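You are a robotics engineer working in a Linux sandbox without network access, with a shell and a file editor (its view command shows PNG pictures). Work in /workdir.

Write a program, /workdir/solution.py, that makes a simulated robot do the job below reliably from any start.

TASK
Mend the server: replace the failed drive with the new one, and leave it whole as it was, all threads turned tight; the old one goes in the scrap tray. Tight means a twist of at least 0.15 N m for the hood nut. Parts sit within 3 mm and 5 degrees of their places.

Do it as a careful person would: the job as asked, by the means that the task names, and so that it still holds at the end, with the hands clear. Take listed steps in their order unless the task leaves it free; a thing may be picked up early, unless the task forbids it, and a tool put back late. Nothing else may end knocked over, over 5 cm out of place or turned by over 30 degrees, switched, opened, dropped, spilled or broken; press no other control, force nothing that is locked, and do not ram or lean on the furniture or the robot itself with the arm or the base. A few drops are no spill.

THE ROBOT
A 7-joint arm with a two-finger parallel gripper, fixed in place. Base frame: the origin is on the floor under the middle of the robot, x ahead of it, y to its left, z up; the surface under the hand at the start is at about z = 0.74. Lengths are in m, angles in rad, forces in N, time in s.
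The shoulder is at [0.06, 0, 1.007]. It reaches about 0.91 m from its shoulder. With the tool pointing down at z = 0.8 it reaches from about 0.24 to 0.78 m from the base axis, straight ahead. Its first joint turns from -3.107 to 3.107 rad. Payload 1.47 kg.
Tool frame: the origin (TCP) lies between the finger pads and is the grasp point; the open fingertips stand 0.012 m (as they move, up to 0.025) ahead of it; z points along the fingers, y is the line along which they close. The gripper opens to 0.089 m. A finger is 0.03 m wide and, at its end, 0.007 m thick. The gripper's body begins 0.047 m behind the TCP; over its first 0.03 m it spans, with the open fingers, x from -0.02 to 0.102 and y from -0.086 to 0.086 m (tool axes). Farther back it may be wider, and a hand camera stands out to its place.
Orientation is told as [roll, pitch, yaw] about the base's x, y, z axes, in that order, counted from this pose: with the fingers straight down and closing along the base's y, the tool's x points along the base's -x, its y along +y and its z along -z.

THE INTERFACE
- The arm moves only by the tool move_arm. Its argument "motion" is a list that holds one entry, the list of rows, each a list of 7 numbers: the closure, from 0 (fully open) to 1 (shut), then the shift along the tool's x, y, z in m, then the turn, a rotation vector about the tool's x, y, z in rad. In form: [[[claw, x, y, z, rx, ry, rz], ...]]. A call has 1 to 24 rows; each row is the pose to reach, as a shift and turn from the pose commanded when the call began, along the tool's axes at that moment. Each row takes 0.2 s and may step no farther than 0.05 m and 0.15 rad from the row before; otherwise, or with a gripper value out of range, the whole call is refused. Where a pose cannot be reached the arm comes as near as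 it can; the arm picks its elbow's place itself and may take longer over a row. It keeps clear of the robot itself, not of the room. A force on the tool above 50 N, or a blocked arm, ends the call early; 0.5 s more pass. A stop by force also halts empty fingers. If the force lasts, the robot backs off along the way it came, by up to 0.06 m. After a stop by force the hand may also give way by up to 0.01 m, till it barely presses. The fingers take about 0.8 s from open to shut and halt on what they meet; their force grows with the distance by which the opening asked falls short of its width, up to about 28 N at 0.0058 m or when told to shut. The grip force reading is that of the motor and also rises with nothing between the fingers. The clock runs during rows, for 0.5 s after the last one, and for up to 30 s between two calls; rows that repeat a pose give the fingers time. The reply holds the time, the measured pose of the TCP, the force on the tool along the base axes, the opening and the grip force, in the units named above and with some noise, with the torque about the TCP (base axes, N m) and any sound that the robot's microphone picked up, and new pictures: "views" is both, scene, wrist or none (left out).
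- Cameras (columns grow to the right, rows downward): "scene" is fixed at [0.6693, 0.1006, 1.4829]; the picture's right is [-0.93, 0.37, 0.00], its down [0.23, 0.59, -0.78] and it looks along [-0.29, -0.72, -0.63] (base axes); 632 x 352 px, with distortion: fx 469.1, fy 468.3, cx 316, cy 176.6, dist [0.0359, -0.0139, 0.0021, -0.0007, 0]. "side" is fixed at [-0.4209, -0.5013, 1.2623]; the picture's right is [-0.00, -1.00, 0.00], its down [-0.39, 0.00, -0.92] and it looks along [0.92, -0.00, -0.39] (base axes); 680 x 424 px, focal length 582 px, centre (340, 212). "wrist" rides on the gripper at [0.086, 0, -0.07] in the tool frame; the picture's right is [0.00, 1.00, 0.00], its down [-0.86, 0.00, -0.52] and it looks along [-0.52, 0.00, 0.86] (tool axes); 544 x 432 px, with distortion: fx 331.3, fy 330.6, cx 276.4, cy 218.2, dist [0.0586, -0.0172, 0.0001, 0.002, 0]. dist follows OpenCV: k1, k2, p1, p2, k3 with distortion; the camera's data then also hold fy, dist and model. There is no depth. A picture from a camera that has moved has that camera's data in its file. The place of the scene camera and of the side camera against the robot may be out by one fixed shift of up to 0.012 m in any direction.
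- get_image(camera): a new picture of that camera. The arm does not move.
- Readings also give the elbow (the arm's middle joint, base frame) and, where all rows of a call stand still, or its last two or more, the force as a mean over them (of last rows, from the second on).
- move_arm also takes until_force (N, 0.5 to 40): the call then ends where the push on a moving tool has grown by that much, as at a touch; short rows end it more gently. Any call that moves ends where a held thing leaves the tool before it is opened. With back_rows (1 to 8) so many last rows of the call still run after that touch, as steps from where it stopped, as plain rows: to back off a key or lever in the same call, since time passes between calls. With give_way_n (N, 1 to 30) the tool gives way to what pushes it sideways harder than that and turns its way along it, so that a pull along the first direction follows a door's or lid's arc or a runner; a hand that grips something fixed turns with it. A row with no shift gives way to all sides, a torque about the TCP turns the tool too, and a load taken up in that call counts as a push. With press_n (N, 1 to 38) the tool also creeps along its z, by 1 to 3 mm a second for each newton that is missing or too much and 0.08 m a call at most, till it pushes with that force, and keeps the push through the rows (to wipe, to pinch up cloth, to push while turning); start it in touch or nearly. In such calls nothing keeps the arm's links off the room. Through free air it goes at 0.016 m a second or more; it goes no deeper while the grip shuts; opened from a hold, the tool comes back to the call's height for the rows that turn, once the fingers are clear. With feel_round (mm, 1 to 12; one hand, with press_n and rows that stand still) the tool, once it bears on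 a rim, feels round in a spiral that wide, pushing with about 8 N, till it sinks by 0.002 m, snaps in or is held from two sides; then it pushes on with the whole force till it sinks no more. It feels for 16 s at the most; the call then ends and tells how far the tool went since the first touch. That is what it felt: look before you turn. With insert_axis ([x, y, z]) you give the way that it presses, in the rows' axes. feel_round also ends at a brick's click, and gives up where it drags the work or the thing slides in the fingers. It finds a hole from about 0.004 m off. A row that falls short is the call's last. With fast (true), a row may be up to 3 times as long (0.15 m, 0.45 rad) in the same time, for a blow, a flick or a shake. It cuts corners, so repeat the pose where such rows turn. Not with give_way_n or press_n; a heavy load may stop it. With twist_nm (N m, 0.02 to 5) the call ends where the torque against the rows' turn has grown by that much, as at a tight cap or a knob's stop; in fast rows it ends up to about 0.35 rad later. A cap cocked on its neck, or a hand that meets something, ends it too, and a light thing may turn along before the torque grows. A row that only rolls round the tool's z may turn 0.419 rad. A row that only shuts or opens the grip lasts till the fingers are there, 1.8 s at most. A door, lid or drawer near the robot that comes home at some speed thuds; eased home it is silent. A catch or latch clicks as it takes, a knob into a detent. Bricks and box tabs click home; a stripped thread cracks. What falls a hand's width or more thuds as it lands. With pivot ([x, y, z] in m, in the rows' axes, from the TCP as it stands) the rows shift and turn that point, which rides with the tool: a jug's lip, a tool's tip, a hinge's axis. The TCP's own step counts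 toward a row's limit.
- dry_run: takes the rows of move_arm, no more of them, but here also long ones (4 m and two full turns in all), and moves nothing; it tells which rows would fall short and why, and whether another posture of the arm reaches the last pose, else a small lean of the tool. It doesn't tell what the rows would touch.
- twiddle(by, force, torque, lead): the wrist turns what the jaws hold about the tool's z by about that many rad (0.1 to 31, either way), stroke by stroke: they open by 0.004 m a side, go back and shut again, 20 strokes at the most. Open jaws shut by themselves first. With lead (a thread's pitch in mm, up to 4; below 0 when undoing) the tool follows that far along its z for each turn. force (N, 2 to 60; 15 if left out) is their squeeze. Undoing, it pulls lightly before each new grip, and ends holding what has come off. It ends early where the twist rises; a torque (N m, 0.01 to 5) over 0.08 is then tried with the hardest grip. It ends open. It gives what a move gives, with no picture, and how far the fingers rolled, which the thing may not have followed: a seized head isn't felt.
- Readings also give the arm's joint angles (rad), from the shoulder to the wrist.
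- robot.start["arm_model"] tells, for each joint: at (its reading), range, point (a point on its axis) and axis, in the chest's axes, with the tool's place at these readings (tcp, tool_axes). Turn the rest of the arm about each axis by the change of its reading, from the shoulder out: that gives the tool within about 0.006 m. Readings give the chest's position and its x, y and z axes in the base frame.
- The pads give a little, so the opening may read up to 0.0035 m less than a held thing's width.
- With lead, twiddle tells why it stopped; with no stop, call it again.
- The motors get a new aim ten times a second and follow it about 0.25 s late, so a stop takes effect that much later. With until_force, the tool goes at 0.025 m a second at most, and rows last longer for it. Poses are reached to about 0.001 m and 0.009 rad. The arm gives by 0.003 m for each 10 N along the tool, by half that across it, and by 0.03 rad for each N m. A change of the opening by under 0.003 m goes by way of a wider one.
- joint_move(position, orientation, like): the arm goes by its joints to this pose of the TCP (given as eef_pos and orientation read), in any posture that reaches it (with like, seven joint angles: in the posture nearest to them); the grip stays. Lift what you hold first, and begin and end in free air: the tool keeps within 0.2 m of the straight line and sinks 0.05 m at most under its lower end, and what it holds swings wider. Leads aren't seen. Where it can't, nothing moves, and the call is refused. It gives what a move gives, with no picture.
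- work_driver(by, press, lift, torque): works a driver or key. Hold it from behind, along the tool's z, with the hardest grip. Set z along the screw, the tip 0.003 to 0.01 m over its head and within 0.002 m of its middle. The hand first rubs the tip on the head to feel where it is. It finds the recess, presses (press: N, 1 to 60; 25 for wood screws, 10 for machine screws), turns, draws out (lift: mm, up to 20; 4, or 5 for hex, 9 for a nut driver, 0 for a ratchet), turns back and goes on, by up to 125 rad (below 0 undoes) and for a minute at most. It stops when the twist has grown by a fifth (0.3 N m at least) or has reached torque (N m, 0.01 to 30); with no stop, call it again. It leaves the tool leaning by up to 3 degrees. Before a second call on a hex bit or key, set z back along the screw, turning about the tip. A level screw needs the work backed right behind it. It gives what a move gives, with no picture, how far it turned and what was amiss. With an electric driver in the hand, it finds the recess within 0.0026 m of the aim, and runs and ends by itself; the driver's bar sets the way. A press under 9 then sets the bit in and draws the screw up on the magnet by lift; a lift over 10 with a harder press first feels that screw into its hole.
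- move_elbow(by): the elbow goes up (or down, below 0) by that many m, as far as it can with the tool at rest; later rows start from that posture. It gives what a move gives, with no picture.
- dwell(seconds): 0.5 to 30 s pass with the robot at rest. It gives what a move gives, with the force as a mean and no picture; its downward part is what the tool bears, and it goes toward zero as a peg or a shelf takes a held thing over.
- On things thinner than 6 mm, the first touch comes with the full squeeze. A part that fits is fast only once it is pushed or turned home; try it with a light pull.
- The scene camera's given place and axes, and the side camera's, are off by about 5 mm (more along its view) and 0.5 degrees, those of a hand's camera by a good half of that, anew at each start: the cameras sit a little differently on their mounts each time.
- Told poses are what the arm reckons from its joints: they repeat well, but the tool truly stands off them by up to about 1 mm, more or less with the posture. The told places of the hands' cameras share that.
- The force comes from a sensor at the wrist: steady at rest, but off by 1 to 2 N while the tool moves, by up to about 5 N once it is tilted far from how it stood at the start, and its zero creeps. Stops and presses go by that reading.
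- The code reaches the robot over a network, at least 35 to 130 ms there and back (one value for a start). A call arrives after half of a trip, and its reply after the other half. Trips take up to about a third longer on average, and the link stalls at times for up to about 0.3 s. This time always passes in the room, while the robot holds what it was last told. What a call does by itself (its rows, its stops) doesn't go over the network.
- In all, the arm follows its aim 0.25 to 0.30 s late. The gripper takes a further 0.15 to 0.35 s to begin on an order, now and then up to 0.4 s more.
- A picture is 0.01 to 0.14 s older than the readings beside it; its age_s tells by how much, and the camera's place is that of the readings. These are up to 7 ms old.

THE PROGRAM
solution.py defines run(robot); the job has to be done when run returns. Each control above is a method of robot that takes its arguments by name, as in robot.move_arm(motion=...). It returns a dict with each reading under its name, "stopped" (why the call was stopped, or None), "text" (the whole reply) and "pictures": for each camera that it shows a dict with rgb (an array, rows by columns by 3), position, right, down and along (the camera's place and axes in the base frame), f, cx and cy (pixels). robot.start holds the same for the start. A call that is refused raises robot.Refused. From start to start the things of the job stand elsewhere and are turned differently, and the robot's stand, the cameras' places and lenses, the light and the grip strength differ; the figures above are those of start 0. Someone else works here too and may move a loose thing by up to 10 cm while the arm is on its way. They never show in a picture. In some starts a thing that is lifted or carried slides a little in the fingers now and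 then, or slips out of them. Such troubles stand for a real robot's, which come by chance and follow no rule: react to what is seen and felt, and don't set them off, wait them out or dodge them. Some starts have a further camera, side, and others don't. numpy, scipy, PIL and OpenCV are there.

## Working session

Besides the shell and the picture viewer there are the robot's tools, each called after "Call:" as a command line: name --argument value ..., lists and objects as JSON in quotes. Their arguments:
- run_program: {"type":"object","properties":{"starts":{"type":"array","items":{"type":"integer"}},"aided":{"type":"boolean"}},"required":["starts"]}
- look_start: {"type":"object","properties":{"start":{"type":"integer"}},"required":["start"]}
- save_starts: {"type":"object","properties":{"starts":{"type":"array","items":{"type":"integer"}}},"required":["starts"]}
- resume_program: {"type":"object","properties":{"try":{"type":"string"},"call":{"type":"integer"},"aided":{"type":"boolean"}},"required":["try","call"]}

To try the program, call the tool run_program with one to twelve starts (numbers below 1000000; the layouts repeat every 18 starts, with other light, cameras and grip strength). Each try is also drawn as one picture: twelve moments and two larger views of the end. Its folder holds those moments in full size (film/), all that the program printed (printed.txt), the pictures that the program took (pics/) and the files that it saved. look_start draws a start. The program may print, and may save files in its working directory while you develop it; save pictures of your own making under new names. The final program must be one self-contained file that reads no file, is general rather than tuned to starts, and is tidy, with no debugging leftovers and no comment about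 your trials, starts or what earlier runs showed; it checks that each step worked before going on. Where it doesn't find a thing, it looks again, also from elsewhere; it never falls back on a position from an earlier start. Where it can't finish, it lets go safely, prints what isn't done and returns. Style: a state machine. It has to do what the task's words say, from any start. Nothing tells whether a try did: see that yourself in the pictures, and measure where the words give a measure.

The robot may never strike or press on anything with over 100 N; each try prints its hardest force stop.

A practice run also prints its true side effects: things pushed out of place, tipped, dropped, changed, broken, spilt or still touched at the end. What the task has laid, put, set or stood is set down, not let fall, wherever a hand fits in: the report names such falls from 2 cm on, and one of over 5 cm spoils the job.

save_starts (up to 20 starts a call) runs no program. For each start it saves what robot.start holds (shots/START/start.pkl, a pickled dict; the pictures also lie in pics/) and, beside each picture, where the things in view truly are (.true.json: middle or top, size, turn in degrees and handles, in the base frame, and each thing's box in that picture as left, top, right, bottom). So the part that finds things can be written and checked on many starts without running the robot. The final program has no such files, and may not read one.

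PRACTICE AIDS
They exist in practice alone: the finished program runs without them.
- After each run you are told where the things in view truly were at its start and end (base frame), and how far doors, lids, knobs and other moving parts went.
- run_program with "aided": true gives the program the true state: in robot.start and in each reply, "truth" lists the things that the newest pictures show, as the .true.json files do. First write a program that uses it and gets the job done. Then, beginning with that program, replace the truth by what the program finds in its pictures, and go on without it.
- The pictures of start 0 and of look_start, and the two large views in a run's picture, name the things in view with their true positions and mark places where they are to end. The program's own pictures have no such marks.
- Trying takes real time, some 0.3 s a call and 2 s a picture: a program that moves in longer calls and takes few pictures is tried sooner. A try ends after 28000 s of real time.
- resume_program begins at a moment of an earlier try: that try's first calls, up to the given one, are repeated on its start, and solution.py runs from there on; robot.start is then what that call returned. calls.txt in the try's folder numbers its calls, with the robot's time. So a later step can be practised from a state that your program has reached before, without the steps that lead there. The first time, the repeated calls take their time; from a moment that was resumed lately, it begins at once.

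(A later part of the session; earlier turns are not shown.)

```bash
cd /workdir; sed -n 331,810p src/b_job.py
```

```text
                if cost < math.inf:
                    yield cost, grip, target

    def plan_move(self, part, pose, places):
        """The grip and the target for a move after which a part can be taken as the job needs;
        else for the first of two such moves; else for any move; else None."""
        def best(targets):
            return min(islice(self.moves(part, pose, targets), 150), key=first, default=[0])[1:]

        goals = [place for place in places if self.roomiest(part, place, part.grips)]
        return (best(goals)
                or best([place for place in places if any(self.moves(part, pose, [place]))
                         and any(self.moves(part, place, goals))])
                or best(sorted(places, key=lambda place: place.R[2] @ pose.R[2] > 0.9)))

    # -- looking

    def look(self, thing=None):
        """Takes a picture, and notes what hides things in it: the held part and, if it is taken
        to find a thing, all the others."""
        view = self.camera.look()
        view.screens += [(self.held_pose(), self.part.blocks)] if self.part else []
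        view.screens += self.obstacles(thing) if thing else []
        return view

    def look_at(self, pose, distance, thing=None, tilt=0.45, roll=0.0):
        """Looks down on a pose, at the nearest tilt at which the arm is at ease."""
        tilts = sorted(np.arange(0, 0.95, 0.05), key=lambda other: abs(other - tilt))
        stances = [self.camera.aimed_at(pose.p, distance, self.server.yaw + FACING, other, roll)
                   for other in tilts]
        stance = min(stances, key=lambda stance: max(
            self.arm.strain(stance), (0.38 - np.linalg.norm(stance(WRIST)[:2])) / 0.1))
        self.fly_over(stance)
        return self.look(thing)

    def search_level(self, thing, place):
        """Looks for an upright thing on the level of a place, also from other sides."""
        for x, y, distance in ((0, 0, 0.3), (-0.14, -0.03, 0.36), (0.14, -0.03, 0.36)):
            view = self.look_at(Pose(place.p + self.server.R @ (x, y, 0)), distance, thing)
            pose = view.locate(thing, place, 0.2)
            if pose:
                return pose
        raise Setback(f"the {thing.name} isn't to be seen")

    def search_bench(self, part, place):
        """Looks over the bench for a part's mark, starting at a place, and at each from 3 sides."""
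        def distance(point):
            return np.linalg.norm((point - place.p)[:2])

        covers = [(self.server @ LEAFLET, LEAFLET_BLOCK), (self.server, OFF_THE_TABLE)]
        covers += [(pose, TAB + [[0], [0.004]]) for pose in self.good_drives if part is NEW_DRIVE]
        lookouts, tried = [self.board @ pose for pose in LOOKOUTS], []
        self.arm.open(FULL_OPENING)
        for lookout in sorted(lookouts, key=lambda pose: distance(pose.p)):
            view = self.look_at(lookout, 0.36, part)
            seen = marks([view], [view.paints(self.board_shade, covers)], part, lookout, 0.2, (0, 0.001))
            for point in sorted(seen[:3], key=distance):
                if any(np.linalg.norm(point - other) < 0.04 for other in tried):
                    continue
                tried.append(point)
                views = [self.look_at(Pose(point), 0.34, part, tilt, roll)
                         for tilt, roll in ((0.3, -0.35), (0.75, 0), (0.3, 0.35))] + [view]
                paints = [view.paints(self.board_shade, covers) for view in views]
                for mark in marks(views, paints, part, Pose(point), 0.08, (-0.06, 0.2))[:1]:
                    pose = resting_pose(views, paints, part, mark, self.board, self.obstacles(part))
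                    if pose:
                        return pose
        raise Setback(f"the {part.name} isn't to be seen")

    def find(self, thing):
        """Where a thing is; a lost one is searched for."""
        if thing in self.lost:
            search = self.search_bench if isinstance(thing, Part) else self.search_level
            self.places[thing] = search(thing, self.places[thing])
            self.lost.remove(thing)
        return self.places[thing]

    def confirm(self, thing, within):
        """Sees that an upright thing is within so much of its known place; gives the view."""
        view, place = self.look(thing), self.places[thing]
        pose = view.locate(thing, place, min(10 * within, 0.11), turn=0.5)
        if not pose:
            self.lost.add(thing)
            raise Setback(f"the {thing.name} isn't where it should be")
        self.places[thing] = pose
        if np.linalg.norm(pose.p - place.p) > within:
            raise Setback(f"the {thing.name} has moved")
        return view

    def find_open_server(self):
        for x, distance in ((0, 0.22), (-0.03, 0.3), (0.03, 0.36)):
            view = self.look_at(self.server @ at(x, 0, 0), distance, tilt=math.radians(20))
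            pose = view.locate(OPEN_SERVER, self.server, 0.11)
            if pose:
                self.server = pose
                return view
        raise Setback("the server's bays aren't to be seen")

    def find_places(self, part, sides=(UPRIGHT,)):
        """The places on the board where a part can be set down on one of these sides."""
        now, wish = self.find(part), self.board @ at(*part.spot, 0)
        for x in (0, 0.2, -0.2):
            view = self.look_at(wish @ at(x, 0, 0), 0.42, part)
            places = [view.free_places(part, side, wish @ at(x, 0, 0), now) for side in sides]
            if places[0]:
                return sum(places, [])
        raise Setback("there is no free place on the board")

    def place_in_tray(self):
        """How the held drive is best laid in the tray: flat, or with its tab a little raised."""
        floor = self.find(TRAY) @ at(0, 0, TRAY_WALL - TRAY_HEIGHT)
        away = math.copysign(math.pi / 2, -(floor.R.T @ floor.p)[1])
        places = [OLD_DRIVE.resting_at(floor @ at(0, 0, 0, yaw) @ at(-0.003, 0, 0),
                                       rot(Y_AXIS * math.radians(lean)) @ rot(UP * flip))
                  for yaw, lean, flip in product((away, -away), (90, 78), (0, math.pi))]
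        return self.easiest(places)

    def easiest(self, places):
        """The place for the held part that leaves the hand most room; earlier ones are better."""
        return places[np.argmin([self.crowding(self.part, place, self.grip) + k / len(places)
                                 for k, place in enumerate(places)])]

    def held_pose(self):
        return self.arm.pose @ self.held

    def see_held(self):
        """Measures how the held part has slid or swung in the fingers, and gives its pose."""
        view, fits = self.camera.look(), []
        pivot = at(*view.tool(PADS), view.tool.yaw)
        lever = pivot.inverse() @ view.tool @ self.held
        for swing in sorted(np.arange(-0.8, 0.81, 0.1), key=abs):
            fits += [fit([view], self.part.whole, pivot.nudged((0, 0, -slide, 0, swing, 0)) @ lever,
                         self.part.play, pivot=pivot) for slide in np.arange(0, 0.021, 0.004)]
            pose, share = max(fits, key=lambda found: found[1])
            if share > 0.7 or self.part.play is SLID:
                break
        if share > 0.55:
            self.held = view.tool.inverse() @ pose
        return self.held_pose()

    def stands_on_board(self, part):
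        rest = part.resting_at(self.board, UPRIGHT)
        return is_upright(self.find(part)) and abs(self.find(part).p[2] - rest.p[2]) < 0.0025

    def lies_in_tray(self, part):
        points = (self.find(TRAY).inverse() @ self.find(part))(part.points)
        return (np.abs(points[:, :2]) - TRAY_HALF).max() < 0.005 and points[:, 2].max() < 0.005

    # -- handling

    def reach_for(self, part, grip=None):
        """Brings the open fingers round a part: in a given grip, or in the one for the job that
        has the most room. A part that stands upright is measured again on the way."""
        self.put_back()
        pose = self.find(part)
        measure = not grip and is_upright(pose) and part is not OLD_DRIVE
        if not grip:
            grip = self.roomiest(part, pose, part.grips)
            if not grip:
                raise Awkward(part)
        self.rise()
        self.arm.open(grip.opening)
        self.travel(backed_off(pose @ grip.tool, 0.07))
        views = [self.confirm(part, 0.012)] if measure else []
        self.arm.go(backed_off(self.places[part] @ grip.tool, 0.06))
        if not self.arm.ease_down(self.places[part] @ grip.tool):
            self.lost.add(part)
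            raise Setback(f"something is in the way round the {part.name}")
        if measure:
            views.append(self.confirm(part, 0.003))
            self.places[part] = fit(views, part.whole, self.places[part], AT_ANY_LEVEL)[0]
        self.part, self.grip = part, grip
        self.held = self.arm.pose.inverse() @ self.places[part]

    def lift(self, step):
        """Closes the fingers on the part, eases it out of its seat and lifts it clear."""
        self.arm.grip(self.grip.width)
        self.arm.go(backed_off(self.arm.aim, 0.01), 0.003)
        self.rise(step)

    def let_go(self, clearance=0.015):
        self.places[self.part], self.part = self.held_pose(), None
        self.arm.open(min(self.grip.width + clearance, FULL_OPENING))

    def note_loss(self):
        """The part that the hand was after isn't in it, and so has to be searched for."""
        if self.part:
            self.lost.add(self.part)
            self.let_go()

    def set_down(self, target):
        """Sets the held part down. If it has swung further than the hand can make up for, its
        lowest point goes down first, and the rest is lowered about that."""
        def above(height):
            points = (turn @ self.held)(part.points)
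            low = points[:, 2] < points[:, 2].min() + 0.002
            return Pose((target(part.points) - points)[low].mean(0), turn.R).raised(height)

        part = self.part
        self.fly_over(target @ self.grip.tool)
        self.see_held()
        grip = Grip(self.held.inverse(), self.grip.width)
        if self.crowding(part, target.raised(0.008), grip) == math.inf:
            grip = self.grip
        turn = Pose((0, 0, 0), target.R @ grip.tool.R)
        self.travel(above(0.04))
        self.arm.feel(above(0.012), step=0.005)
        self.arm.feel(above(-0.004), step=0.002)
        swing = Rotation.from_matrix(target.R @ self.see_held().R.T).as_rotvec() @ turn.R[:, 1]
        steps = round(abs(swing) / 0.12)
        for _ in range(steps):
            self.held = Pose(PADS, rot(swing / steps * Y_AXIS)) @ Pose(PADS).inverse() @ self.held
            self.arm.feel(above(-0.002), step=0.003)
        if self.held_pose().p[2] - target.p[2] > 0.012:
            raise Setback(f"the {part.name} doesn't come down where it should")
        self.let_go()
        self.places[part] = target
        self.rise()

    def park(self):
        """Puts the held part aside, and sees that it stands there."""
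        part = self.part
        self.set_down(self.easiest(self.targets))
        self.confirm(part, math.inf)

    def seat(self, target, catch, force):
        """Lowers the held part into its place, at whose mouth it may catch that high above."""
        if not self.arm.ease_down(target.raised(catch + 0.002) @ self.held.inverse()):
            raise Setback(f"something is in the {self.part.name}'s way")
        self.arm.feel(target.raised(-0.006) @ self.held.inverse(), force, step=0.002)
        if self.see_held().p[2] - target.p[2] > catch / 2:
            self.arm.feel_round(10)
            if self.see_held().p[2] - target.p[2] > catch / 2:
                raise Setback(f"the {self.part.name} doesn't go into its place")

    def take_nut(self):
        """Takes the nut, turning it off the stud if it is on it."""
        self.reach_for(NUT)
        axis = self.places[NUT].p[:2]
        if np.linalg.norm(axis - self.stud.p[:2]) < 0.005:
            for _ in range(6):
                if "come off" in self.arm.twiddle(-1):
                    break
                self.arm.go(hand((*axis, self.arm.pose.p[2]), self.arm.pose.yaw))
            else:
                raise Setback("the nut doesn't come off")
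            self.held = self.grip.tool.inverse()
            self.places[NUT] = self.held_pose()
        self.lift(0.012)

    def put_back(self):
        """Puts what the hand still holds back where it came from."""
        if self.part:
            target = self.places[self.part] @ self.held.inverse()
            self.fly_over(target)
            self.arm.feel(target.raised(-0.003))
            self.note_loss()

    def withdraw(self):
        """Frees the hand and takes it clear."""
        for action in (self.put_back, self.note_loss, lambda: self.server and self.arm.go(
                self.arm.aim.at_height(max(self.arm.aim.p[2], self.clear_height() + 0.08)))):
            try:
                action()
            except (Setback, self.robot.Refused) as trouble:
                print(f"Trying to take the hand clear: {trouble}")

    # -- the states

    def find_server(self):
        level = at(0, 0, TABLE_HEIGHT + BOARD_THICKNESS + SERVER_HEIGHT)
        fixed = [View(p) for name, p in self.robot.start["pictures"].items() if name != "wrist"]
        places = [pose.p for view in fixed if (pose := view.locate(CLOSED_SERVER, level, 0.8))]
        scene = fixed[0].camera
        centre = scene.p + scene.R[:, 2] * (TABLE_HEIGHT - scene.p[2]) / scene.R[2, 2]
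        places += [(level @ at(0, 0, 0, azimuth(centre) + turn))((0.6, 0, 0))
                   for turn in (0, 0.5, -0.5)]
        for place in places:
            self.arm.swing(self.camera.aimed_at(place, 0.38, azimuth(-place)))
            self.server = self.camera.look().locate(CLOSED_SERVER, Pose(place), 0.3)
            if self.server:
                return
        raise Setback("the server isn't to be seen")

    def calibrate(self):
        overview = self.camera.aimed_at((0, 0, 0), 0.3, FACING)
        sightings = []
        for stance in (overview, hand((0, -0.05, 0.11), 0), hand((STUD_X, 0, 0.09), FACING),
                       hand((0, -0.05, 0.11), math.pi)):
            self.travel(self.server @ stance)
            view = self.camera.look()
            pose = view.locate(CLOSED_SERVER, self.server, 0.03)
            if not pose:
                raise Setback("the hood isn't where it was seen")
            sightings.append((view, pose))
        self.server, miss = self.camera.calibrate(sightings, self.server)
        if miss > 0.5:
            raise Setback("the views of the hood don't agree")
        self.places = {NUT: self.stud.raised(NUT_HEIGHT), HOOD: self.server}

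    def survey(self):
        self.stand = self.search_level(NEW_DRIVE, self.board @ at(0.18, 0, DRIVE_LENGTH))
        self.places[NEW_DRIVE] = self.stand
        self.places[TRAY] = self.search_level(TRAY, self.board @ at(0.27, 0, TRAY_HEIGHT))
        view = self.look_at(self.board @ at(*NUT.spot, 0), 0.36)
        points = self.board(grid(0.4, 0.16) - (0, 0.02, 0))
        self.board_shade = np.median(shade(view.colours(points)[view.shows(points)]), 0)

    def unscrew_nut(self):
        if self.stands_on_board(NUT):
            return "lift_hood"
        self.targets = self.find_places(NUT)
        self.take_nut()

    def park_nut(self):
        self.park()

    def lift_hood(self):
        if self.stands_on_board(HOOD):
            return "pull_old_drive"
        self.targets = self.find_places(HOOD)
        self.reach_for(HOOD)
        self.lift(0.01)

    def park_hood(self):
        self.park()

    def pull_old_drive(self):
        if not self.bay:
            view = self.find_open_server()
            failed = [bay for bay in BAYS if is_red(view, self.server @ bay)]
            if len(failed) != 1:
                raise Setback("no drive has the red tab of a failed one")
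            self.bay = failed[0]
            self.places[OLD_DRIVE] = self.server @ self.bay
        if OLD_DRIVE in self.lost:
            self.lost.add(TRAY)
        if self.lies_in_tray(OLD_DRIVE):
            return "fetch_new_drive"
        self.reach_for(OLD_DRIVE)
        self.lift(0.01)

    def scrap_old_drive(self):
        """The drive hides what is under it, so the tray is checked from beside it on the way."""
        tool = self.place_in_tray() @ self.grip.tool
        self.fly_over(Pose(tool.p + self.server.R @ (-0.17, 0.05, 0), tool.R))
        self.confirm(TRAY, math.inf)
        self.set_down(self.place_in_tray())
        flat = levelled(self.places[OLD_DRIVE])
        flat = flat.at_height(self.places[TRAY].p[2] + TRAY_WALL - TRAY_HEIGHT + 0.0085)
        view = self.look_at(Pose(self.places[TRAY].p), 0.34)
        self.places[OLD_DRIVE], share = fit([view], OLD_DRIVE.whole, flat, ON_A_LEVEL, (20, 10, 5, 2))
        if share < 0.6 or not self.lies_in_tray(OLD_DRIVE):
            self.lost.add(OLD_DRIVE)
            raise Setback("the drive isn't seen to lie in the tray")

    def fetch_new_drive(self):
        offset = (self.server @ self.bay).nudge_to(self.find(NEW_DRIVE))
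        if (np.abs(offset) < (0.005, 0.005, 0.02, 0.1, 0.1, 0.2)).all():
            return "press_drives"
        self.reach_for(NEW_DRIVE)
        self.lift(0.008)

    def insert_new_drive(self):
        catch = DRIVE_LENGTH - TAB_LEVEL + DECK_LEVEL
        self.fly_over(self.server @ at(BESIDE_THE_SERVER, 0, 0) @ self.grip.tool)
        self.see_held()
        if np.linalg.norm((self.grip.tool @ self.held)(FOOT) - FOOT) > 0.005:
            self.targets = self.find_places(NEW_DRIVE)
            self.park()
            raise Setback("the drive has slid in the fingers and needs a new grip")
        self.server = self.look().locate(OPEN_SERVER, self.server, 0.11) or self.server
        target = self.server @ self.bay
        self.travel(target.raised(catch + 0.03) @ self.held.inverse())
        self.arm.feel(target.raised(catch + 0.008) @ self.held.inverse())
        self.arm.feel(target.raised(catch + 0.002) @ self.held.inverse())
        self.arm.feel(target.raised(0.004) @ self.held.inverse(), 5)
        if self.held_pose().p[2] - target.p[2] > 0.03:
            self.arm.feel_round(8)
            if self.held_pose().p[2] - target.p[2] > 0.03:
                raise Setback("the drive doesn't go into its bay")
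        self.let_go(0.004)

    def press_drives(self):
        """Presses on all the tabs, as the work beside a drive may have loosened it."""
        self.rise()
        self.arm.open(0.0)
        self.arm.heard_pop, heights = False, []
        presses = [self.server @ bay @ hand((0, 0, fingertip(0)), FACING) for bay in BAYS]
        self.travel(presses[0].raised(0.03))
        for press in presses:
            self.arm.feel(press.raised(0.02), step=0.005)
            self.arm.feel(press.raised(0.004))
            self.arm.go(press.raised(-0.008), 0.001, until_force=7)
            heights.append(self.arm.pose.p[2] - press.p[2])
            self.arm.go(press.raised(0.025))
        self.rise()
        self.arm.open(0.03)
        view = self.find_open_server()
        if np.ptp(heights) > 0.002 or not is_green(view, self.server @ self.bay):
            self.lost.add(NEW_DRIVE)
            raise Setback("the new drive isn't level with the others")
        self.places[NEW_DRIVE] = self.server @ self.bay
        if self.arm.heard_pop:
            raise Setback("a drive has come loose")

    def fetch_hood(self):
        if self.arm.heard_pop:
            return "lift_hood"
        self.reach_for(HOOD)
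        self.lift(0.015)

    def fit_hood(self):
        self.travel(self.server.raised(0.06) @ self.held.inverse())
        self.see_held()
        self.seat(self.server, 0.017, 5)
        self.let_go()
        self.rise()
        self.places[HOOD] = self.server
        self.confirm(HOOD, 0.003)
        if self.arm.heard_pop:
            raise Setback("a drive has come loose under the hood")

    def fetch_nut(self):
        self.take_nut()

    def start_nut(self):
        self.travel(self.stud.raised(0.09) @ NUT.grips[0].tool)
        self.see_held()
        self.tip = self.camera.look().locate(STUD, self.stud.raised(STUD_HEIGHT), 0.003)
        if not self.tip:
            raise Setback("the stud isn't to be seen")
        target = self.tip.raised(THREAD_LENGTH + NUT_HEIGHT - STUD_HEIGHT)
        self.seat(at(*target.p, self.held_pose().yaw), STUD_HEIGHT - THREAD_LENGTH, 4)

    def run_nut_down(self):
        self.places[NUT], self.part = self.tip.raised(NUT_HEIGHT - STUD_HEIGHT), None
        for _ in range(6):
            if "torque asked" in self.arm.twiddle(1, torque=SNUG_TORQUE):
                return
            self.arm.go(hand((*self.tip.p[:2], self.server.p[2] + 0.03), self.arm.pose.yaw))
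        raise Setback("the nut doesn't come to a stop")

    def tighten_nut(self):
        seated, grip = self.places[NUT], NUT.grips[0]
        self.arm.go(seated.raised(0.002) @ grip.tool)
        self.arm.grip(grip.width)
        tight = self.arm.twist(TIGHT_TORQUE)
        self.arm.open(grip.opening)
        if not tight:
            raise Setback("the nut doesn't come tight")
        self.travel(seated.raised(0.05) @ grip.tool)
        pose = recognise([self.camera.look()], NUT, [seated], UP_AND_DOWN)
        if not pose or abs(pose.p[2] - seated.p[2]) > 0.0025:
            self.lost.add(NUT)
            raise Setback("the nut isn't down on the hood")

    def lift_awkward_part(self):
        part = self.awkward
        self.put_back()
        move = self.plan_move(part, self.find(part), self.find_places(part, part.sides))
        if not move:
            self.lost.add(part)
            raise Setback(f"there is no room to grip the {part.name}")
        grip, *self.targets = move
        self.reach_for(part, grip)
        self.lift(0.01)

    def set_part_right(self):
        self.set_down(self.targets[0])
        self.lost.add(self.awkward)


def run(robot):
    Job(robot).run()
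```

```bash
cd /workdir; cat src/z_debug.py; cat ed.py sm.sh lg.sh; cat dev/lib.py dev/o1.py dev/o3.py; cat tmp/inject.py tmp/exp_inj.py tmp/exp_new.py; ls
```

```text
# ================= debug appendix (not in the final program)
import warnings as _w; _w.simplefilter('ignore')
import pickle as _pk, sys as _sys, traceback as _tb
_LOG = open('log.txt', 'w'); _REC = []
def _log(*a): print(*a, file=_LOG, flush=True)
def _vec(P): return np.round(np.r_[P.p * 1000, np.degrees(Rotation.from_matrix(P.R).as_euler('xyz'))], 1).tolist()
class _Rec:
    def __init__(s, r): s._r = r; s.start = r.start; s.Refused = r.Refused; s.n = 0; _REC.append(('start', {}, _strip(r.start)))
    def __getattr__(s, name):
        def call(**kw):
            res = getattr(s._r, name)(**kw); s.n += 1
            _REC.append((name, kw, _strip(res)))
            ex = [l for l in res['text'].split('\n') if l.startswith(('heard', 'stopped', 'fingers', 'strokes', 'felt', 'feel', 'short', 'row')) or 'short' in l or 'touch' in l]
            opts = {k: v for k, v in kw.items() if k not in ('motion', 'position', 'orientation', 'like', 'insert_axis')}
            if name == 'get_image': _log(s.n, 'PIC', res.get('eef_pos'))
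            else: _log(s.n, name[:4], len(kw.get('motion', [[]])[0]), opts or '', res['t'], res['eef_pos'], res['orientation'], 'F', res.get('mean force', res['force']), 'w', res['opening'], 'J', np.round(res['joint angles'], 1)[[0, 1, 2, 6]].tolist(), '; '.join(ex)[:260].replace('the force on the tool changed by as much as was asked; the commanded pose now lies on the row\'s line, as far along as the tool got', 'FORCE'))
            return res
        return call
def _strip(res):
    res = dict(res); res['pictures'] = {k: {a: b for a, b in v.items() if a != 'rgb'} for k, v in (res.get('pictures') or {}).items()}
    return res
def _wrap_states():
    for n in list(STEPS) + list(DETOUR) + ['withdraw']:
        def w(f, n=n):
            def g(self):
                _log('==', n)
                try: return f(self)
                except Setback as e:
                    _log('!! SETBACK', n, e); raise
            return g
        setattr(Job, n, w(getattr(Job, n)))
_wrap_states()
_rec0 = recognise; _fit0 = fit; _FITS = []; _JOB = []
def fit(*a, **k):
    r = _fit0(*a, **k); _FITS.append(r); return r
def recognise(views, thing, *a, **k):
    _FITS.clear(); P = _rec0(views, thing, *a, **k); S = _JOB[0].server
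    q = [f[1] for f in _FITS if f[0] is P]
    other = max([0] + [f[1] for f in _FITS if P is None or np.linalg.norm(f[0].p - P.p) > 0.002 or (thing.turn and np.linalg.norm(f[0].nudge_to(P)[3:]) > 0.1)])
    _log('   see', thing.name, 'NONE' if P is None else '%.2f %s' % (q[0], _vec(S.inverse() @ P if S else P)), 'other %.2f' % other)
    return P
_held0 = Job.see_held
def _held(self, *a):
    _FITS.clear(); P = _held0(self, *a)
    _log('   held', self.part.name, '%.2f' % max(f[1] for f in _FITS), _vec(self.server.inverse() @ P), 'slip', _vec(self.grip.tool @ self.held)); return P
Job.see_held = _held
_lift0 = Job.lift
def _lift(self, step):
    _log('   take', self.part.name, _vec(self.server.inverse() @ self.places[self.part]), 'w', self.grip.width, 'off', _vec(self.grip.tool @ self.held)); _lift0(self, step)
Job.lift = _lift
_TN = {'nut': ('hood nut', -0.009), 'hood': ('server hood', -0.01), 'failed drive': ('failed drive', -0.062), 'new drive': ('drive', -0.062)}
def _tilt(P): return round(math.degrees(math.acos(np.clip(P.R[2, 2], -1, 1))))
_rest0 = resting_pose
def resting_pose(views, paints, part, mark, *a):
    _FITS.clear(); P = _rest0(views, paints, part, mark, *a); S = _JOB[0].server; n, z = _TN[part.name]
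    T = [t for x in _REC[-4:] for t in x[2].get('truth', []) if t['name'] == n]; c = mark if P is None else P((0, 0, z))
    T = sorted(T, key=lambda t: np.linalg.norm(t['centre'] - c))[:1]
    _log('   FOUND', part.name, 'NONE %.2f' % max([0] + [f[1] for f in _FITS]) if P is None else '%.2f tilt %d yaw %d' % ([f[1] for f in _FITS if f[0] is P][0], _tilt(P), math.degrees(wrap(P.yaw - S.yaw))), np.round(S.inverse()(c) * 1000).astype(int).tolist(),
         *[('err', np.round((c - t['centre']) * 1000).astype(int).tolist(), 'true tilt', t.get('tilt', 0)) for t in T])
    _SNAP.append(dict(call=_JOB[0].robot.n, part=part.name, mark=mark, obstacles=[(p.p, p.R, b) for p, b in a[1]], shade=_JOB[0].board_shade)); _pk.dump(_SNAP, open('snap.pkl', 'wb'))
    return P
_SNAP = []
_plan0 = Job.plan_move
def _plan(self, part, pose, places):
    import time; t0 = time.time(); m = _plan0(self, part, pose, places); S = self.server
    def tl(P): T = S.inverse() @ P @ m[0].tool; return 'yaw %d tilt %d' % (math.degrees(T.yaw), math.degrees(math.asin(-T.R[2, 0])))
    _log('   PLAN', len(places), m and ('w', m[0].width, 'pick', tl(pose), 'place', tl(m[1]), np.round(S.inverse()(m[1].p) * 1000).tolist(), _tilt(m[1]), 'goal' if self.roomiest(part, m[1], part.grips) else 'mid'), '%.0fs' % (time.time() - t0))
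    return m
Job.plan_move = _plan
_cal0 = Camera.calibrate
def _cal(self, *a):
    r = _cal0(self, *a); _log('   mount', _vec(self.told.inverse() @ self.mount), 'server', _vec(r[0]), 'miss %.2f' % r[1]); return r
Camera.calibrate = _cal
def run(robot):
    job = Job(_Rec(robot)); _JOB.append(job)
    try: job.run()
    except Exception: _log(_tb.format_exc()); print(_tb.format_exc()[-1200:])
    finally: _pk.dump(_REC, open('rec.pkl', 'wb'))
"""tiny edit helper: from ed import *; A.sub(old,new); B.sub(...); save()"""
class F:
    def __init__(s,p): s.p=p; s.t=open(p).read()
    def sub(s,old,new):
        assert s.t.count(old)==1,(s.t.count(old),old); s.t=s.t.replace(old,new)
    def between(s,a,b,new):
        assert s.t.count(a)==1,(s.t.count(a),a); i=s.t.index(a); j=s.t.index(b,i+1) if b else len(s.t); s.t=s.t[:i]+new+s.t[j:]
A=F('/workdir/src/a_vision.py'); B=F('/workdir/src/b_job.py'); Z=F('/workdir/src/z_debug.py')
def save():
    for f in (A,B,Z): open(f.p,'w').write(f.t)
#!/bin/sh
# sm.sh run... : trouble summary of runs
for r in "$@"; do echo "## $r"; awk '/^[0-9]+ /{n=$1} /INJECT|!!|FOUND|PLAN|Traceback|Error/{print n ":" $0}' runs/$r/log.txt | sed 's/, /,/g; s/   / /; s/!! SETBACK/!!/' | cut -c1-${W:-165}; done
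#!/bin/sh
# lg.sh run from to : compact log lines between call numbers
awk -v a=$2 -v b=$3 '/^[0-9]+ /{n=$1} n>=a && n<=b' runs/$1/log.txt | sed -e "s/{'until_force': \([0-9]*\)}/uf\1/; s/PIC None/PIC/; s/, /,/g; s/stopped in row/stop/" | cut -c1-${4:-190}
import pickle,glob,re,sys,time
exec(open('/workdir/src/a_vision.py').read()+open('/workdir/src/b_job.py').read())
def unvec(v): return Pose(np.array(v[:3])/1000, Rotation.from_euler('xyz',v[3:],degrees=True).as_matrix())
def vec(P): return np.round(np.r_[P.p*1000,np.degrees(Rotation.from_matrix(P.R).as_euler('xyz'))],1).tolist()
class Run:
    def __init__(s,name):
        s.name=name; s.d='/workdir/runs/'+(name.replace('s','_start') if 'start' not in name else name)
        s.R=pickle.load(open(s.d+'/rec.pkl','rb')); s.log=open(s.d+'/log.txt').read()
        m=re.findall(r'mount (\[.*?\]) server (\[.*?\])',s.log)[-1]; s.server=unvec(eval(m[1]))
        p=s.R[0][2]['pictures']['wrist']; s.told=s.tool(0).inverse()@Pose(p['position'],camera_axes(p)); s.mount=s.told@unvec(eval(m[0]))
        s.files=sorted(glob.glob(s.d+'/pics/*_wrist.png'))
    def tool(s,n):
        while 'eef_pos' not in s.R[n][2] or s.R[n][2]['eef_pos'] is None: n-=1
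        r=s.R[n][2]; s.opening=r['opening']; return Pose(r['eef_pos'],Rotation.from_euler('xyz',r['orientation']).as_matrix()@FINGERS_DOWN)
    def view(s,n):
        k=sum('wrist' in x[2]['pictures'] for x in s.R[:n]); p=dict(s.R[n][2]['pictures']['wrist']); p['rgb']=cv2.imread(s.files[k])[...,::-1]
        t=Pose(s.tool(n).p,camera_axes(p)@s.told.R.T); return View(p,t@s.mount,t,s.opening)
    def pics(s,n,count): return [i for i in range(n,len(s.R)) if s.R[i][0]=='get_image'][:count]
    def truth(s,n,name): return [t for t in s.R[n][2].get('truth',[]) if t['name']==name]
    def seen(s,name):
        return s.server@unvec(eval(re.findall(r'see %s \d.\d\d (\[.*?\])'%name,s.log)[0]))
def image(v): return np.ascontiguousarray((255*(v.rgb/255)**0.75).astype(np.uint8)[...,::-1])
def crop(v,centre,pts=(),half=60,scale=3,col=(0,0,255)):
    c=v.project(np.array([centre]))[0]; M=np.array([[scale,0,scale*(half-c[0])],[0,scale,scale*(half-c[1])]])
    im=cv2.warpAffine(image(v),M,(round(2*half*scale),)*2,flags=cv2.INTER_CUBIC)
    if len(pts):
        for q in v.project(np.array(pts))@M[:,:2].T+M[:,2]: cv2.circle(im,tuple(np.round(q*8).astype(int).tolist()),6,col,-1,cv2.LINE_AA,3)
    return im
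def sheet(ims,cols,out='/workdir/tmp/a.png'):
    ims=[cv2.resize(i,ims[0].shape[1::-1]) for i in ims]
    while len(ims)%cols: ims.append(0*ims[0])
    cv2.imwrite(out,np.vstack([np.hstack(ims[i:i+cols]) for i in range(0,len(ims),cols)]))
exec(open('/workdir/dev/lib.py').read())
import json
def layout(k):
    T={}
    for f in glob.glob(f'/workdir/shots/{k}/pics/*.true.json'):
        d=json.load(open(f)); 
        for v in d.values():
            if isinstance(v,list):
                for t in v: T.setdefault(t['name'],[]).append(t)
    h=T['server hood'][0]; S=at(*h['centre'][:2],0.89,math.radians(h['yaw']))
    d=[t for t in T['drive'] if abs(S.inverse()(t['centre'])[0])>0.1][0]; tr=T['scrap tray'][0]
    return S,at(*d['centre'][:2],0.872,math.radians(d['yaw'])),at(*tr['top'][:2],0.776,math.radians(tr['yaw']+90))
def fake(k,bay=None):
    j=object.__new__(Job); j.arm=object.__new__(Arm); j.server,j.stand,tray=layout(k); j.bay=bay; j.lost=set(); j.part=None
    j.places={NUT:j.stud.raised(NUT_HEIGHT),HOOD:j.server,NEW_DRIVE:j.stand,TRAY:tray}; j.setbacks=Counter(); j.random=np.random.default_rng(0)
    return j
if __name__=='__main__':
  for k in range(18):
    j=fake(k); S=j.server; t0=time.time(); f=lambda a:[round(c,2) for c in sorted(j.crowding(a[0],a[1],g) for g in a[2])][:2]
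    o=[k,np.round(S.p[:2],2).tolist(),'nut',f((NUT,j.places[NUT],NUT.grips))]
    j.places[NUT]=NUT.resting_at(j.board@at(*NUT.spot,0),UPRIGHT); o+=['parked',f((NUT,j.places[NUT],NUT.grips)),'hood',f((HOOD,S,HOOD.grips))]
    j.places[HOOD]=HOOD.resting_at(j.board@at(*HOOD.spot,0),UPRIGHT); o+=['parked',f((HOOD,j.places[HOOD],HOOD.grips)),'old']
    for b in BAYS: j.bay=b; o+=[f((OLD_DRIVE,S@b,OLD_DRIVE.grips))]
    o+=['new',f((NEW_DRIVE,j.stand,NEW_DRIVE.grips)),round(time.time()-t0,1)]
    print(*o)
exec(open('/workdir/dev/o2.py').read().split("\nif __name__")[0])
def tilt(P): return round(math.degrees(math.acos(np.clip(P.R[2,2],-1,1))))
for name,k in (('020s41',5),('020s38',2)):
  r=Run(name); S=r.server; v0=int(re.search(r'== unscrew_nut\n(?:\d+ move.*\n)*(\d+) PIC',r.log)[1]); v1=int(re.search(r'== lift_hood\n(?:\d+ move.*\n)*(\d+) PIC',r.log)[1])
  for part,xy,side,yaw in eval(sys.argv[1]):
    j=fake(k,BAYS[2]); j.server=S; j.places[HOOD]=HOOD.resting_at(j.board@at(*HOOD.spot,0),UPRIGHT)
    v=r.view(v1 if part is HOOD else v0); v.screens+=j.obstacles(part); P=part.resting_at(j.board@at(*xy,0,math.radians(yaw)),side); t0=time.time()
    places=sum([v.free_places(part,s,j.board@at(*part.spot,0),P) for s in part.sides],[]); o=[name,part.name,xy,tilt(P),yaw,len(places)]
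    for _ in range(4):
        if j.roomiest(part,P,part.grips): o+=['OK']; break
        m=j.plan_move(part,P,places)
        if not m: o+=['NONE']; break
        o+=['w%d'%(m[0].width*1000),tl(S,P,m[0]),'->',tl(S,m[1],m[0]),'t%d |'%tilt(m[1])]; P=m[1]
    print(*o,'%.0fs'%(time.time()-t0))

# ---- injected drops: _PLAN maps a state name to the carried distance at which the fingers open
_PLAN = {}; _CUR = {'state': None, 'dist': 0.0}
_move0 = Arm.move
def _move(self, poses, **o):
    job = _JOB[0]
    if not self.held_width: _CUR['dist'] = 0.0
    key = job.part and (job.part.name, 'back' if (job.part in (NUT, HOOD) and job.bay) else 'out')
    if key in _PLAN and self.held_width and 'press_n' not in o:
        P = np.array([self.aim.p] + [p.p for p in poses]); d = _CUR['dist'] + np.cumsum(np.linalg.norm(np.diff(P, axis=0), axis=1))
        if d[-1] > _PLAN[key]:
            k = int(np.argmax(d > _PLAN[key])); _log('   INJECT', key, round(_PLAN.pop(key), 3), _vec(job.server.inverse() @ poses[k] @ job.held))
            c = 1 - (self.held_width + 0.007) / FULL_OPENING
            rows = [[c if i >= max(k - 1, 0) else self.claw, *self.aim.nudge_to(p).tolist()] for i, p in enumerate(poses[:k + 3])]
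            self.robot.move_arm(motion=[rows]); 
            return self.note(self.robot.move_arm(motion=[[[1.0, 0, 0, 0, 0, 0, 0]] * 3]))
        _CUR['dist'] = d[-1]
    return _move0(self, poses, **o)
Arm.move = _move
def _truth(job, names):
    for t in _REC[-1][2].get('truth', []):
        if t['name'] in names:
            c = job.server.inverse()(t['centre'])
            if t['name'] == 'drive' and abs(c[1]) < 0.003 and abs(c[2] + 0.068) < 0.003: continue
            _log('   TRUTH', t['name'], np.round(c * 1000).tolist(), 'yaw', round(t['yaw'] - math.degrees(job.server.yaw)), 'tilt', t.get('tilt'))
def _rng(robot): return np.random.default_rng(int(robot.start['pictures']['wrist']['rgb'].astype(np.int64).sum()))
_LEN = {'nut': .33, 'hood': .45, 'failed drive': .66, 'new drive': .42}

_run0 = run
def run(robot):
    g = _rng(robot); keys = [('nut', 'out'), ('hood', 'out'), ('failed drive', 'out'), ('new drive', 'out'), ('hood', 'back'), ('nut', 'back')]
    for k in g.permutation(6)[:2]: _PLAN[keys[k]] = g.uniform(0.04, _LEN[keys[k][0]])
    print({'%s %s' % k: round(v, 2) for k, v in _PLAN.items()})
    _run0(robot)
_run0 = run
class _End(BaseException): pass
def _end(self):
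    _truth(self, ['drive', 'failed drive']); raise _End()
_SLIDE = []
_lift1 = Job.lift
def _lift2(self, step):
    if self.part is NEW_DRIVE and _SLIDE:
        d = _SLIDE.pop(); _log('   INJECT slide', d); self.arm.go(self.arm.aim.raised(d))
    _lift1(self, step)
Job.lift = _lift2
def run(robot):
    g = _rng(robot)
    if g.random() < 0.25: _SLIDE.append(round(g.uniform(0.006, 0.012), 4))
    else: _PLAN['new drive', 'out'] = g.uniform(0.12, 0.42)
    Job.fetch_hood = _end
    try: _run0(robot)
    except _End: print('REACHED fetch_hood')
__pycache__
an1.py
build.sh
dev
ed.py
lg.sh
lib0.py
mont.py
pic.py
pics
runs
shots
sm.sh
solution.py
src
start0
tmp
vis0.py
```

```bash
cd /workdir; ls runs | awk -F_ '{print $1}' | uniq -c | tr '\n' ';'; echo; for d in runs/*; do [ -f $d/log.txt ] || continue; awk -v r=$(basename $d) '/INJECT/{inj=1} /^[0-9]+ /{n=$1; last=$0} /!! SETBACK.*fingers/{ if(!inj && $0 !~ /slid/) print r, n, $3; inj=0}' $d/log.txt; done | awk '{print $3}' | sort | uniq -c; cat dev/o2.py
```

```text
      1 002;      1 003;      1 004;      1 005;      1 006;      1 007;      1 008;     12 009;      1 010;      3 011;      2 012;     12 013;      2 014;      4 015;     12 016;      4 017;      4 018;      1 019;      8 020;      6 021;      4 022;     12 023;      1 024;      1 025;      1 026;      1 027;      1 028;      1 029;      1 030;      8 031;      1 032;      8 033;
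      3 fetch_hood
      6 fetch_new_drive
      1 lift_awkward_part
      4 lift_hood
      3 park_hood
      6 park_nut
      2 pull_old_drive
      1 scrap_old_drive
      2 set_part_right
      1 start_nut
exec(open('/workdir/dev/o1.py').read().split("if __name__")[0])
import warnings; warnings.simplefilter('ignore')
def tl(S,P,g): T=S.inverse()@P@g.tool; return '(%d,%d)'%(math.degrees(T.yaw),math.degrees(math.asin(-T.R[2,0])))
if __name__=='__main__':
  print(len(OLD_DRIVE.grips))
  for k in (0,1,2,6,11,16):
    j=fake(k,BAYS[2]); S=j.server; j.places[NUT]=NUT.resting_at(j.board@at(*NUT.spot,0),UPRIGHT); j.places[HOOD]=HOOD.resting_at(j.board@at(*HOOD.spot,0),UPRIGHT); j.part=OLD_DRIVE
    o=[k,'bay',[OLD_DRIVE.grips.index(g) if 0 else [i for i,x in enumerate(OLD_DRIVE.grips) if x is g][0] for c,g in j.roomy(OLD_DRIVE,S@j.bay,OLD_DRIVE.grips)[:3]]]
    for g in OLD_DRIVE.grips[:18]:
        j.grip=g; P=j.place_in_tray(); o+=['%.1f'%j.crowding(OLD_DRIVE,P,g)+tl(S,P,g)]
    print(*o)
  r=Run('020s41'); S=r.server
  for n,part in ((int(re.search(r'== unscrew_nut\n(?:\d+ move.*\n)*(\d+) PIC',r.log)[1]),NUT),(int(re.search(r'== lift_hood\n(?:\d+ move.*\n)*(\d+) PIC',r.log)[1]),HOOD),(146,OLD_DRIVE)):
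    n=r.pics(n,1)[0]; v=r.view(n); j=fake(41%18,BAYS[2]); j.server=S; v.screens+=j.obstacles(part)
    for side in part.sides[:3]:
        t0=time.time(); L=v.free_places(part,side,j.board@at(*part.spot,0),j.places.get(part,S)); print(part.name,len(L),'%.1fs'%(time.time()-t0),[np.round(vec(S.inverse()@P))[[0,1,5]].astype(int).tolist() for P in L[:3]+L[-1:]])
```

```bash
cd /workdir; for d in runs/*; do [ -f $d/log.txt ] || continue; awk -v r=$(basename $d) '/INJECT/{inj=1} /^[0-9]+ /{n=$1; prev=last; last=$0} /!! SETBACK.*fingers/{ if(!inj && $0 !~ /slid/) {print r, n, $3; f=1}; inj=0} f&&/FOUND|see /{print "      ", $0; f=0}' $d/log.txt; done | cut -c1-110 | sed 's/, /,/g' | paste - - | tr -s ' \t' | cut -c1-150
```

```text
011_start7 27 park_nut	 see nut NONE other 0.32 
013_start100 34 park_nut	 see nut NONE other 0.13 
013_start102 49 lift_hood	 see hood NONE other 0.72 
013_start103 49 lift_hood	 see hood 1.00 [0.5,-0.0,-0.3,-0.0,0.1,-0.2] other 0.88 
015_start15 129 fetch_hood	 see hood NONE other 0.78
015_start17 131 fetch_hood	 see hood NONE other 0.61
015_start18 150 start_nut	 see nut NONE other 0.40
016_start21 59 park_hood	 see open server 0.89 [-0.3,0.3,0.0,0.0,0.0,0.1] other 0.14
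016_start21 93 scrap_old_drive	 see new drive 0.88 [170.4,39.5,-18.0,0.0,0.0,-0.1] other 0.39
016_start23 75 pull_old_drive	 see new drive 1.00 [170.6,39.3,-18.0,0.0,0.0,0.0] other 0.50
017_start17 58 lift_hood	 FOUND hood 0.98 tilt 0 yaw 0 [0,0,-9] ('err',[1,0,2],'true tilt',0)
018_start16 108 fetch_new_drive	 FOUND new drive 0.84 tilt 0 yaw 0 [170,39,-80] ('err',[-1,0,0],'true tilt',0)
018_start18 79 pull_old_drive	 FOUND failed drive 0.65 tilt 0 yaw 0 [-2,0,-67] ('err',[0,0,0],'true tilt',0)
018_start18 124 fetch_new_drive	 FOUND new drive 0.80 tilt 0 yaw 0 [170,39,-80] ('err',[0,0,0],'true tilt',0)
020_start41 133 set_part_right	 FOUND failed drive 0.79 tilt 92 yaw 121 [67,-127,-129] ('err',[0,0,1],'true tilt',90)
021_start47 39 park_nut	 FOUND nut 0.84 tilt 0 yaw -89 [151,-100,-131] ('err',[-1,0,2],'true tilt',0)
021_start47 168 fetch_hood	 FOUND hood 1.00 tilt 0 yaw 0 [-225,-19,-109] ('err',[0,0,2],'true tilt',0)
021_start47 245 set_part_right	 FOUND nut 0.95 tilt 180 yaw 0 [154,-101,-132] ('err',[0,0,1],'true tilt',180)
021_start47 332 lift_awkward_part	 FOUND nut 0.95 tilt 180 yaw -119 [148,-101,-132] ('err',[0,0,1],'true tilt',180)
021_start49 36 park_nut	 FOUND nut 0.90 tilt 0 yaw 60 [150,-95,-134] ('err',[0,0,0],'true tilt',0)
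021_start49 62 park_hood	 FOUND hood 1.00 tilt 0 yaw 0 [-216,-20,-110] ('err',[1,0,1],'true tilt',0)
021_start49 109 fetch_new_drive	 FOUND new drive 0.80 tilt 0 yaw 0 [170,40,-80] ('err',[0,-1,0],'true tilt',0)
021_start49 132 fetch_new_drive	 FOUND new drive 0.80 tilt 0 yaw 0 [170,41,-81] ('err',[0,-1,0],'true tilt',0)
023_start207 106 fetch_new_drive	 FOUND new drive 0.75 tilt 0 yaw 0 [168,40,-80]
023_start209 64 park_hood	 FOUND hood 0.99 tilt 0 yaw 0 [-220,-20,-109]
033_start51 59 lift_hood	 FOUND hood 1.00 tilt 0 yaw 0 [1,0,-10] ('err',[0,-1,1],'true tilt',0)
033_start52 36 park_nut	 FOUND nut 0.74 tilt 97 yaw -103 [207,-129,-128] ('err',[-1,0,1],'true tilt',90)
033_start54 35 park_nut	 FOUND nut 0.89 tilt 0 yaw -30 [130,-105,-133] ('err',[0,0,0],'true tilt',0)
033_start56 137 fetch_new_drive	 FOUND new drive 0.76 tilt 8 yaw 0 [166,35,-65] ('err',[0,0,-1],'true tilt',7)
```

```bash
cd /workdir; awk '/^[0-9]+ /{n=$1} /INJECT|!!|FOUND|PLAN|==|see new|held new/{print n ":" $0}' runs/033_start55/log.txt | sed 's/, /,/g; s/   / /; s/!! SETBACK/!!/' | cut -c1-150 | sed -n 14,50p; grep -c "pop" runs/033_start5*/log.txt; grep -h -o "heard: [a-z, ]*" runs/033_start5*/log.txt | sort | uniq -c
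```

```text
103: INJECT slide 0.0081
107:== insert_new_drive
109: held new drive 0.70 [120.0,-0.7,153.5,0.1,-0.2,0.1] slip [-0.3,-0.5,-8.4,0.1,-0.1,0.2]
114: held new drive 0.94 [54.3,-125.3,163.2,0.3,-0.1,-29.8] slip [-0.1,-0.6,-8.4,0.0,-0.2,0.2]
120: held new drive 0.82 [54.7,-124.4,-17.3,-0.2,0.1,-29.8] slip [-0.2,-0.5,-8.3,0.1,-0.3,0.2]
123: see new drive 1.00 [21.6,7.2,-18.0,0.0,0.0,-0.1] other 0.85
123:!! insert_new_drive the drive has slid in the fingers and needs a new grip
123:== fetch_new_drive
123:!! fetch_new_drive the new drive lies awkwardly
123:== lift_awkward_part
125: PLAN 118 [] 10s
125:!! lift_awkward_part there is no room to grip the new drive
125:== fetch_new_drive
136: FOUND new drive 0.69 tilt 0 yaw -29 [55,-124,-80] ('err',[0,-1,0],'true tilt',0)
140: see new drive 1.00 [21.7,7.3,-18.0,0.0,0.0,-0.1] other 0.94
140:!! fetch_new_drive the new drive has moved
140:== fetch_new_drive
140:!! fetch_new_drive the new drive lies awkwardly
140:== lift_awkward_part
142: PLAN 118 [] 8s
142:!! lift_awkward_part there is no room to grip the new drive
142:== fetch_new_drive
153: FOUND new drive 0.76 tilt 1 yaw -29 [54,-124,-80] ('err',[1,-1,0],'true tilt',0)
157: see new drive 1.00 [22.3,8.2,-16.8,0.5,0.3,-0.4] other 0.91
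157:!! fetch_new_drive the new drive has moved
157:== fetch_new_drive
157:!! fetch_new_drive the new drive lies awkwardly
157:== lift_awkward_part
159: PLAN 114 [] 7s
159:!! lift_awkward_part there is no room to grip the new drive
159:== fetch_new_drive
170: FOUND new drive 0.66 tilt 0 yaw -29 [55,-124,-80] ('err',[0,-1,0],'true tilt',0)
174: see new drive 0.95 [21.8,8.4,-18.0,0.0,0.0,-0.1] other 0.94
174:!! fetch_new_drive the new drive has moved
174:== fetch_new_drive
174:!! fetch_new_drive the new drive lies awkwardly
174:== lift_awkward_part
runs/033_start50/log.txt:0
runs/033_start51/log.txt:1
runs/033_start52/log.txt:0
runs/033_start53/log.txt:1
runs/033_start54/log.txt:1
runs/033_start55/log.txt:1
runs/033_start56/log.txt:1
runs/033_start57/log.txt:1
      6 heard: pop
      5 heard: snap
      4 heard: thud
```

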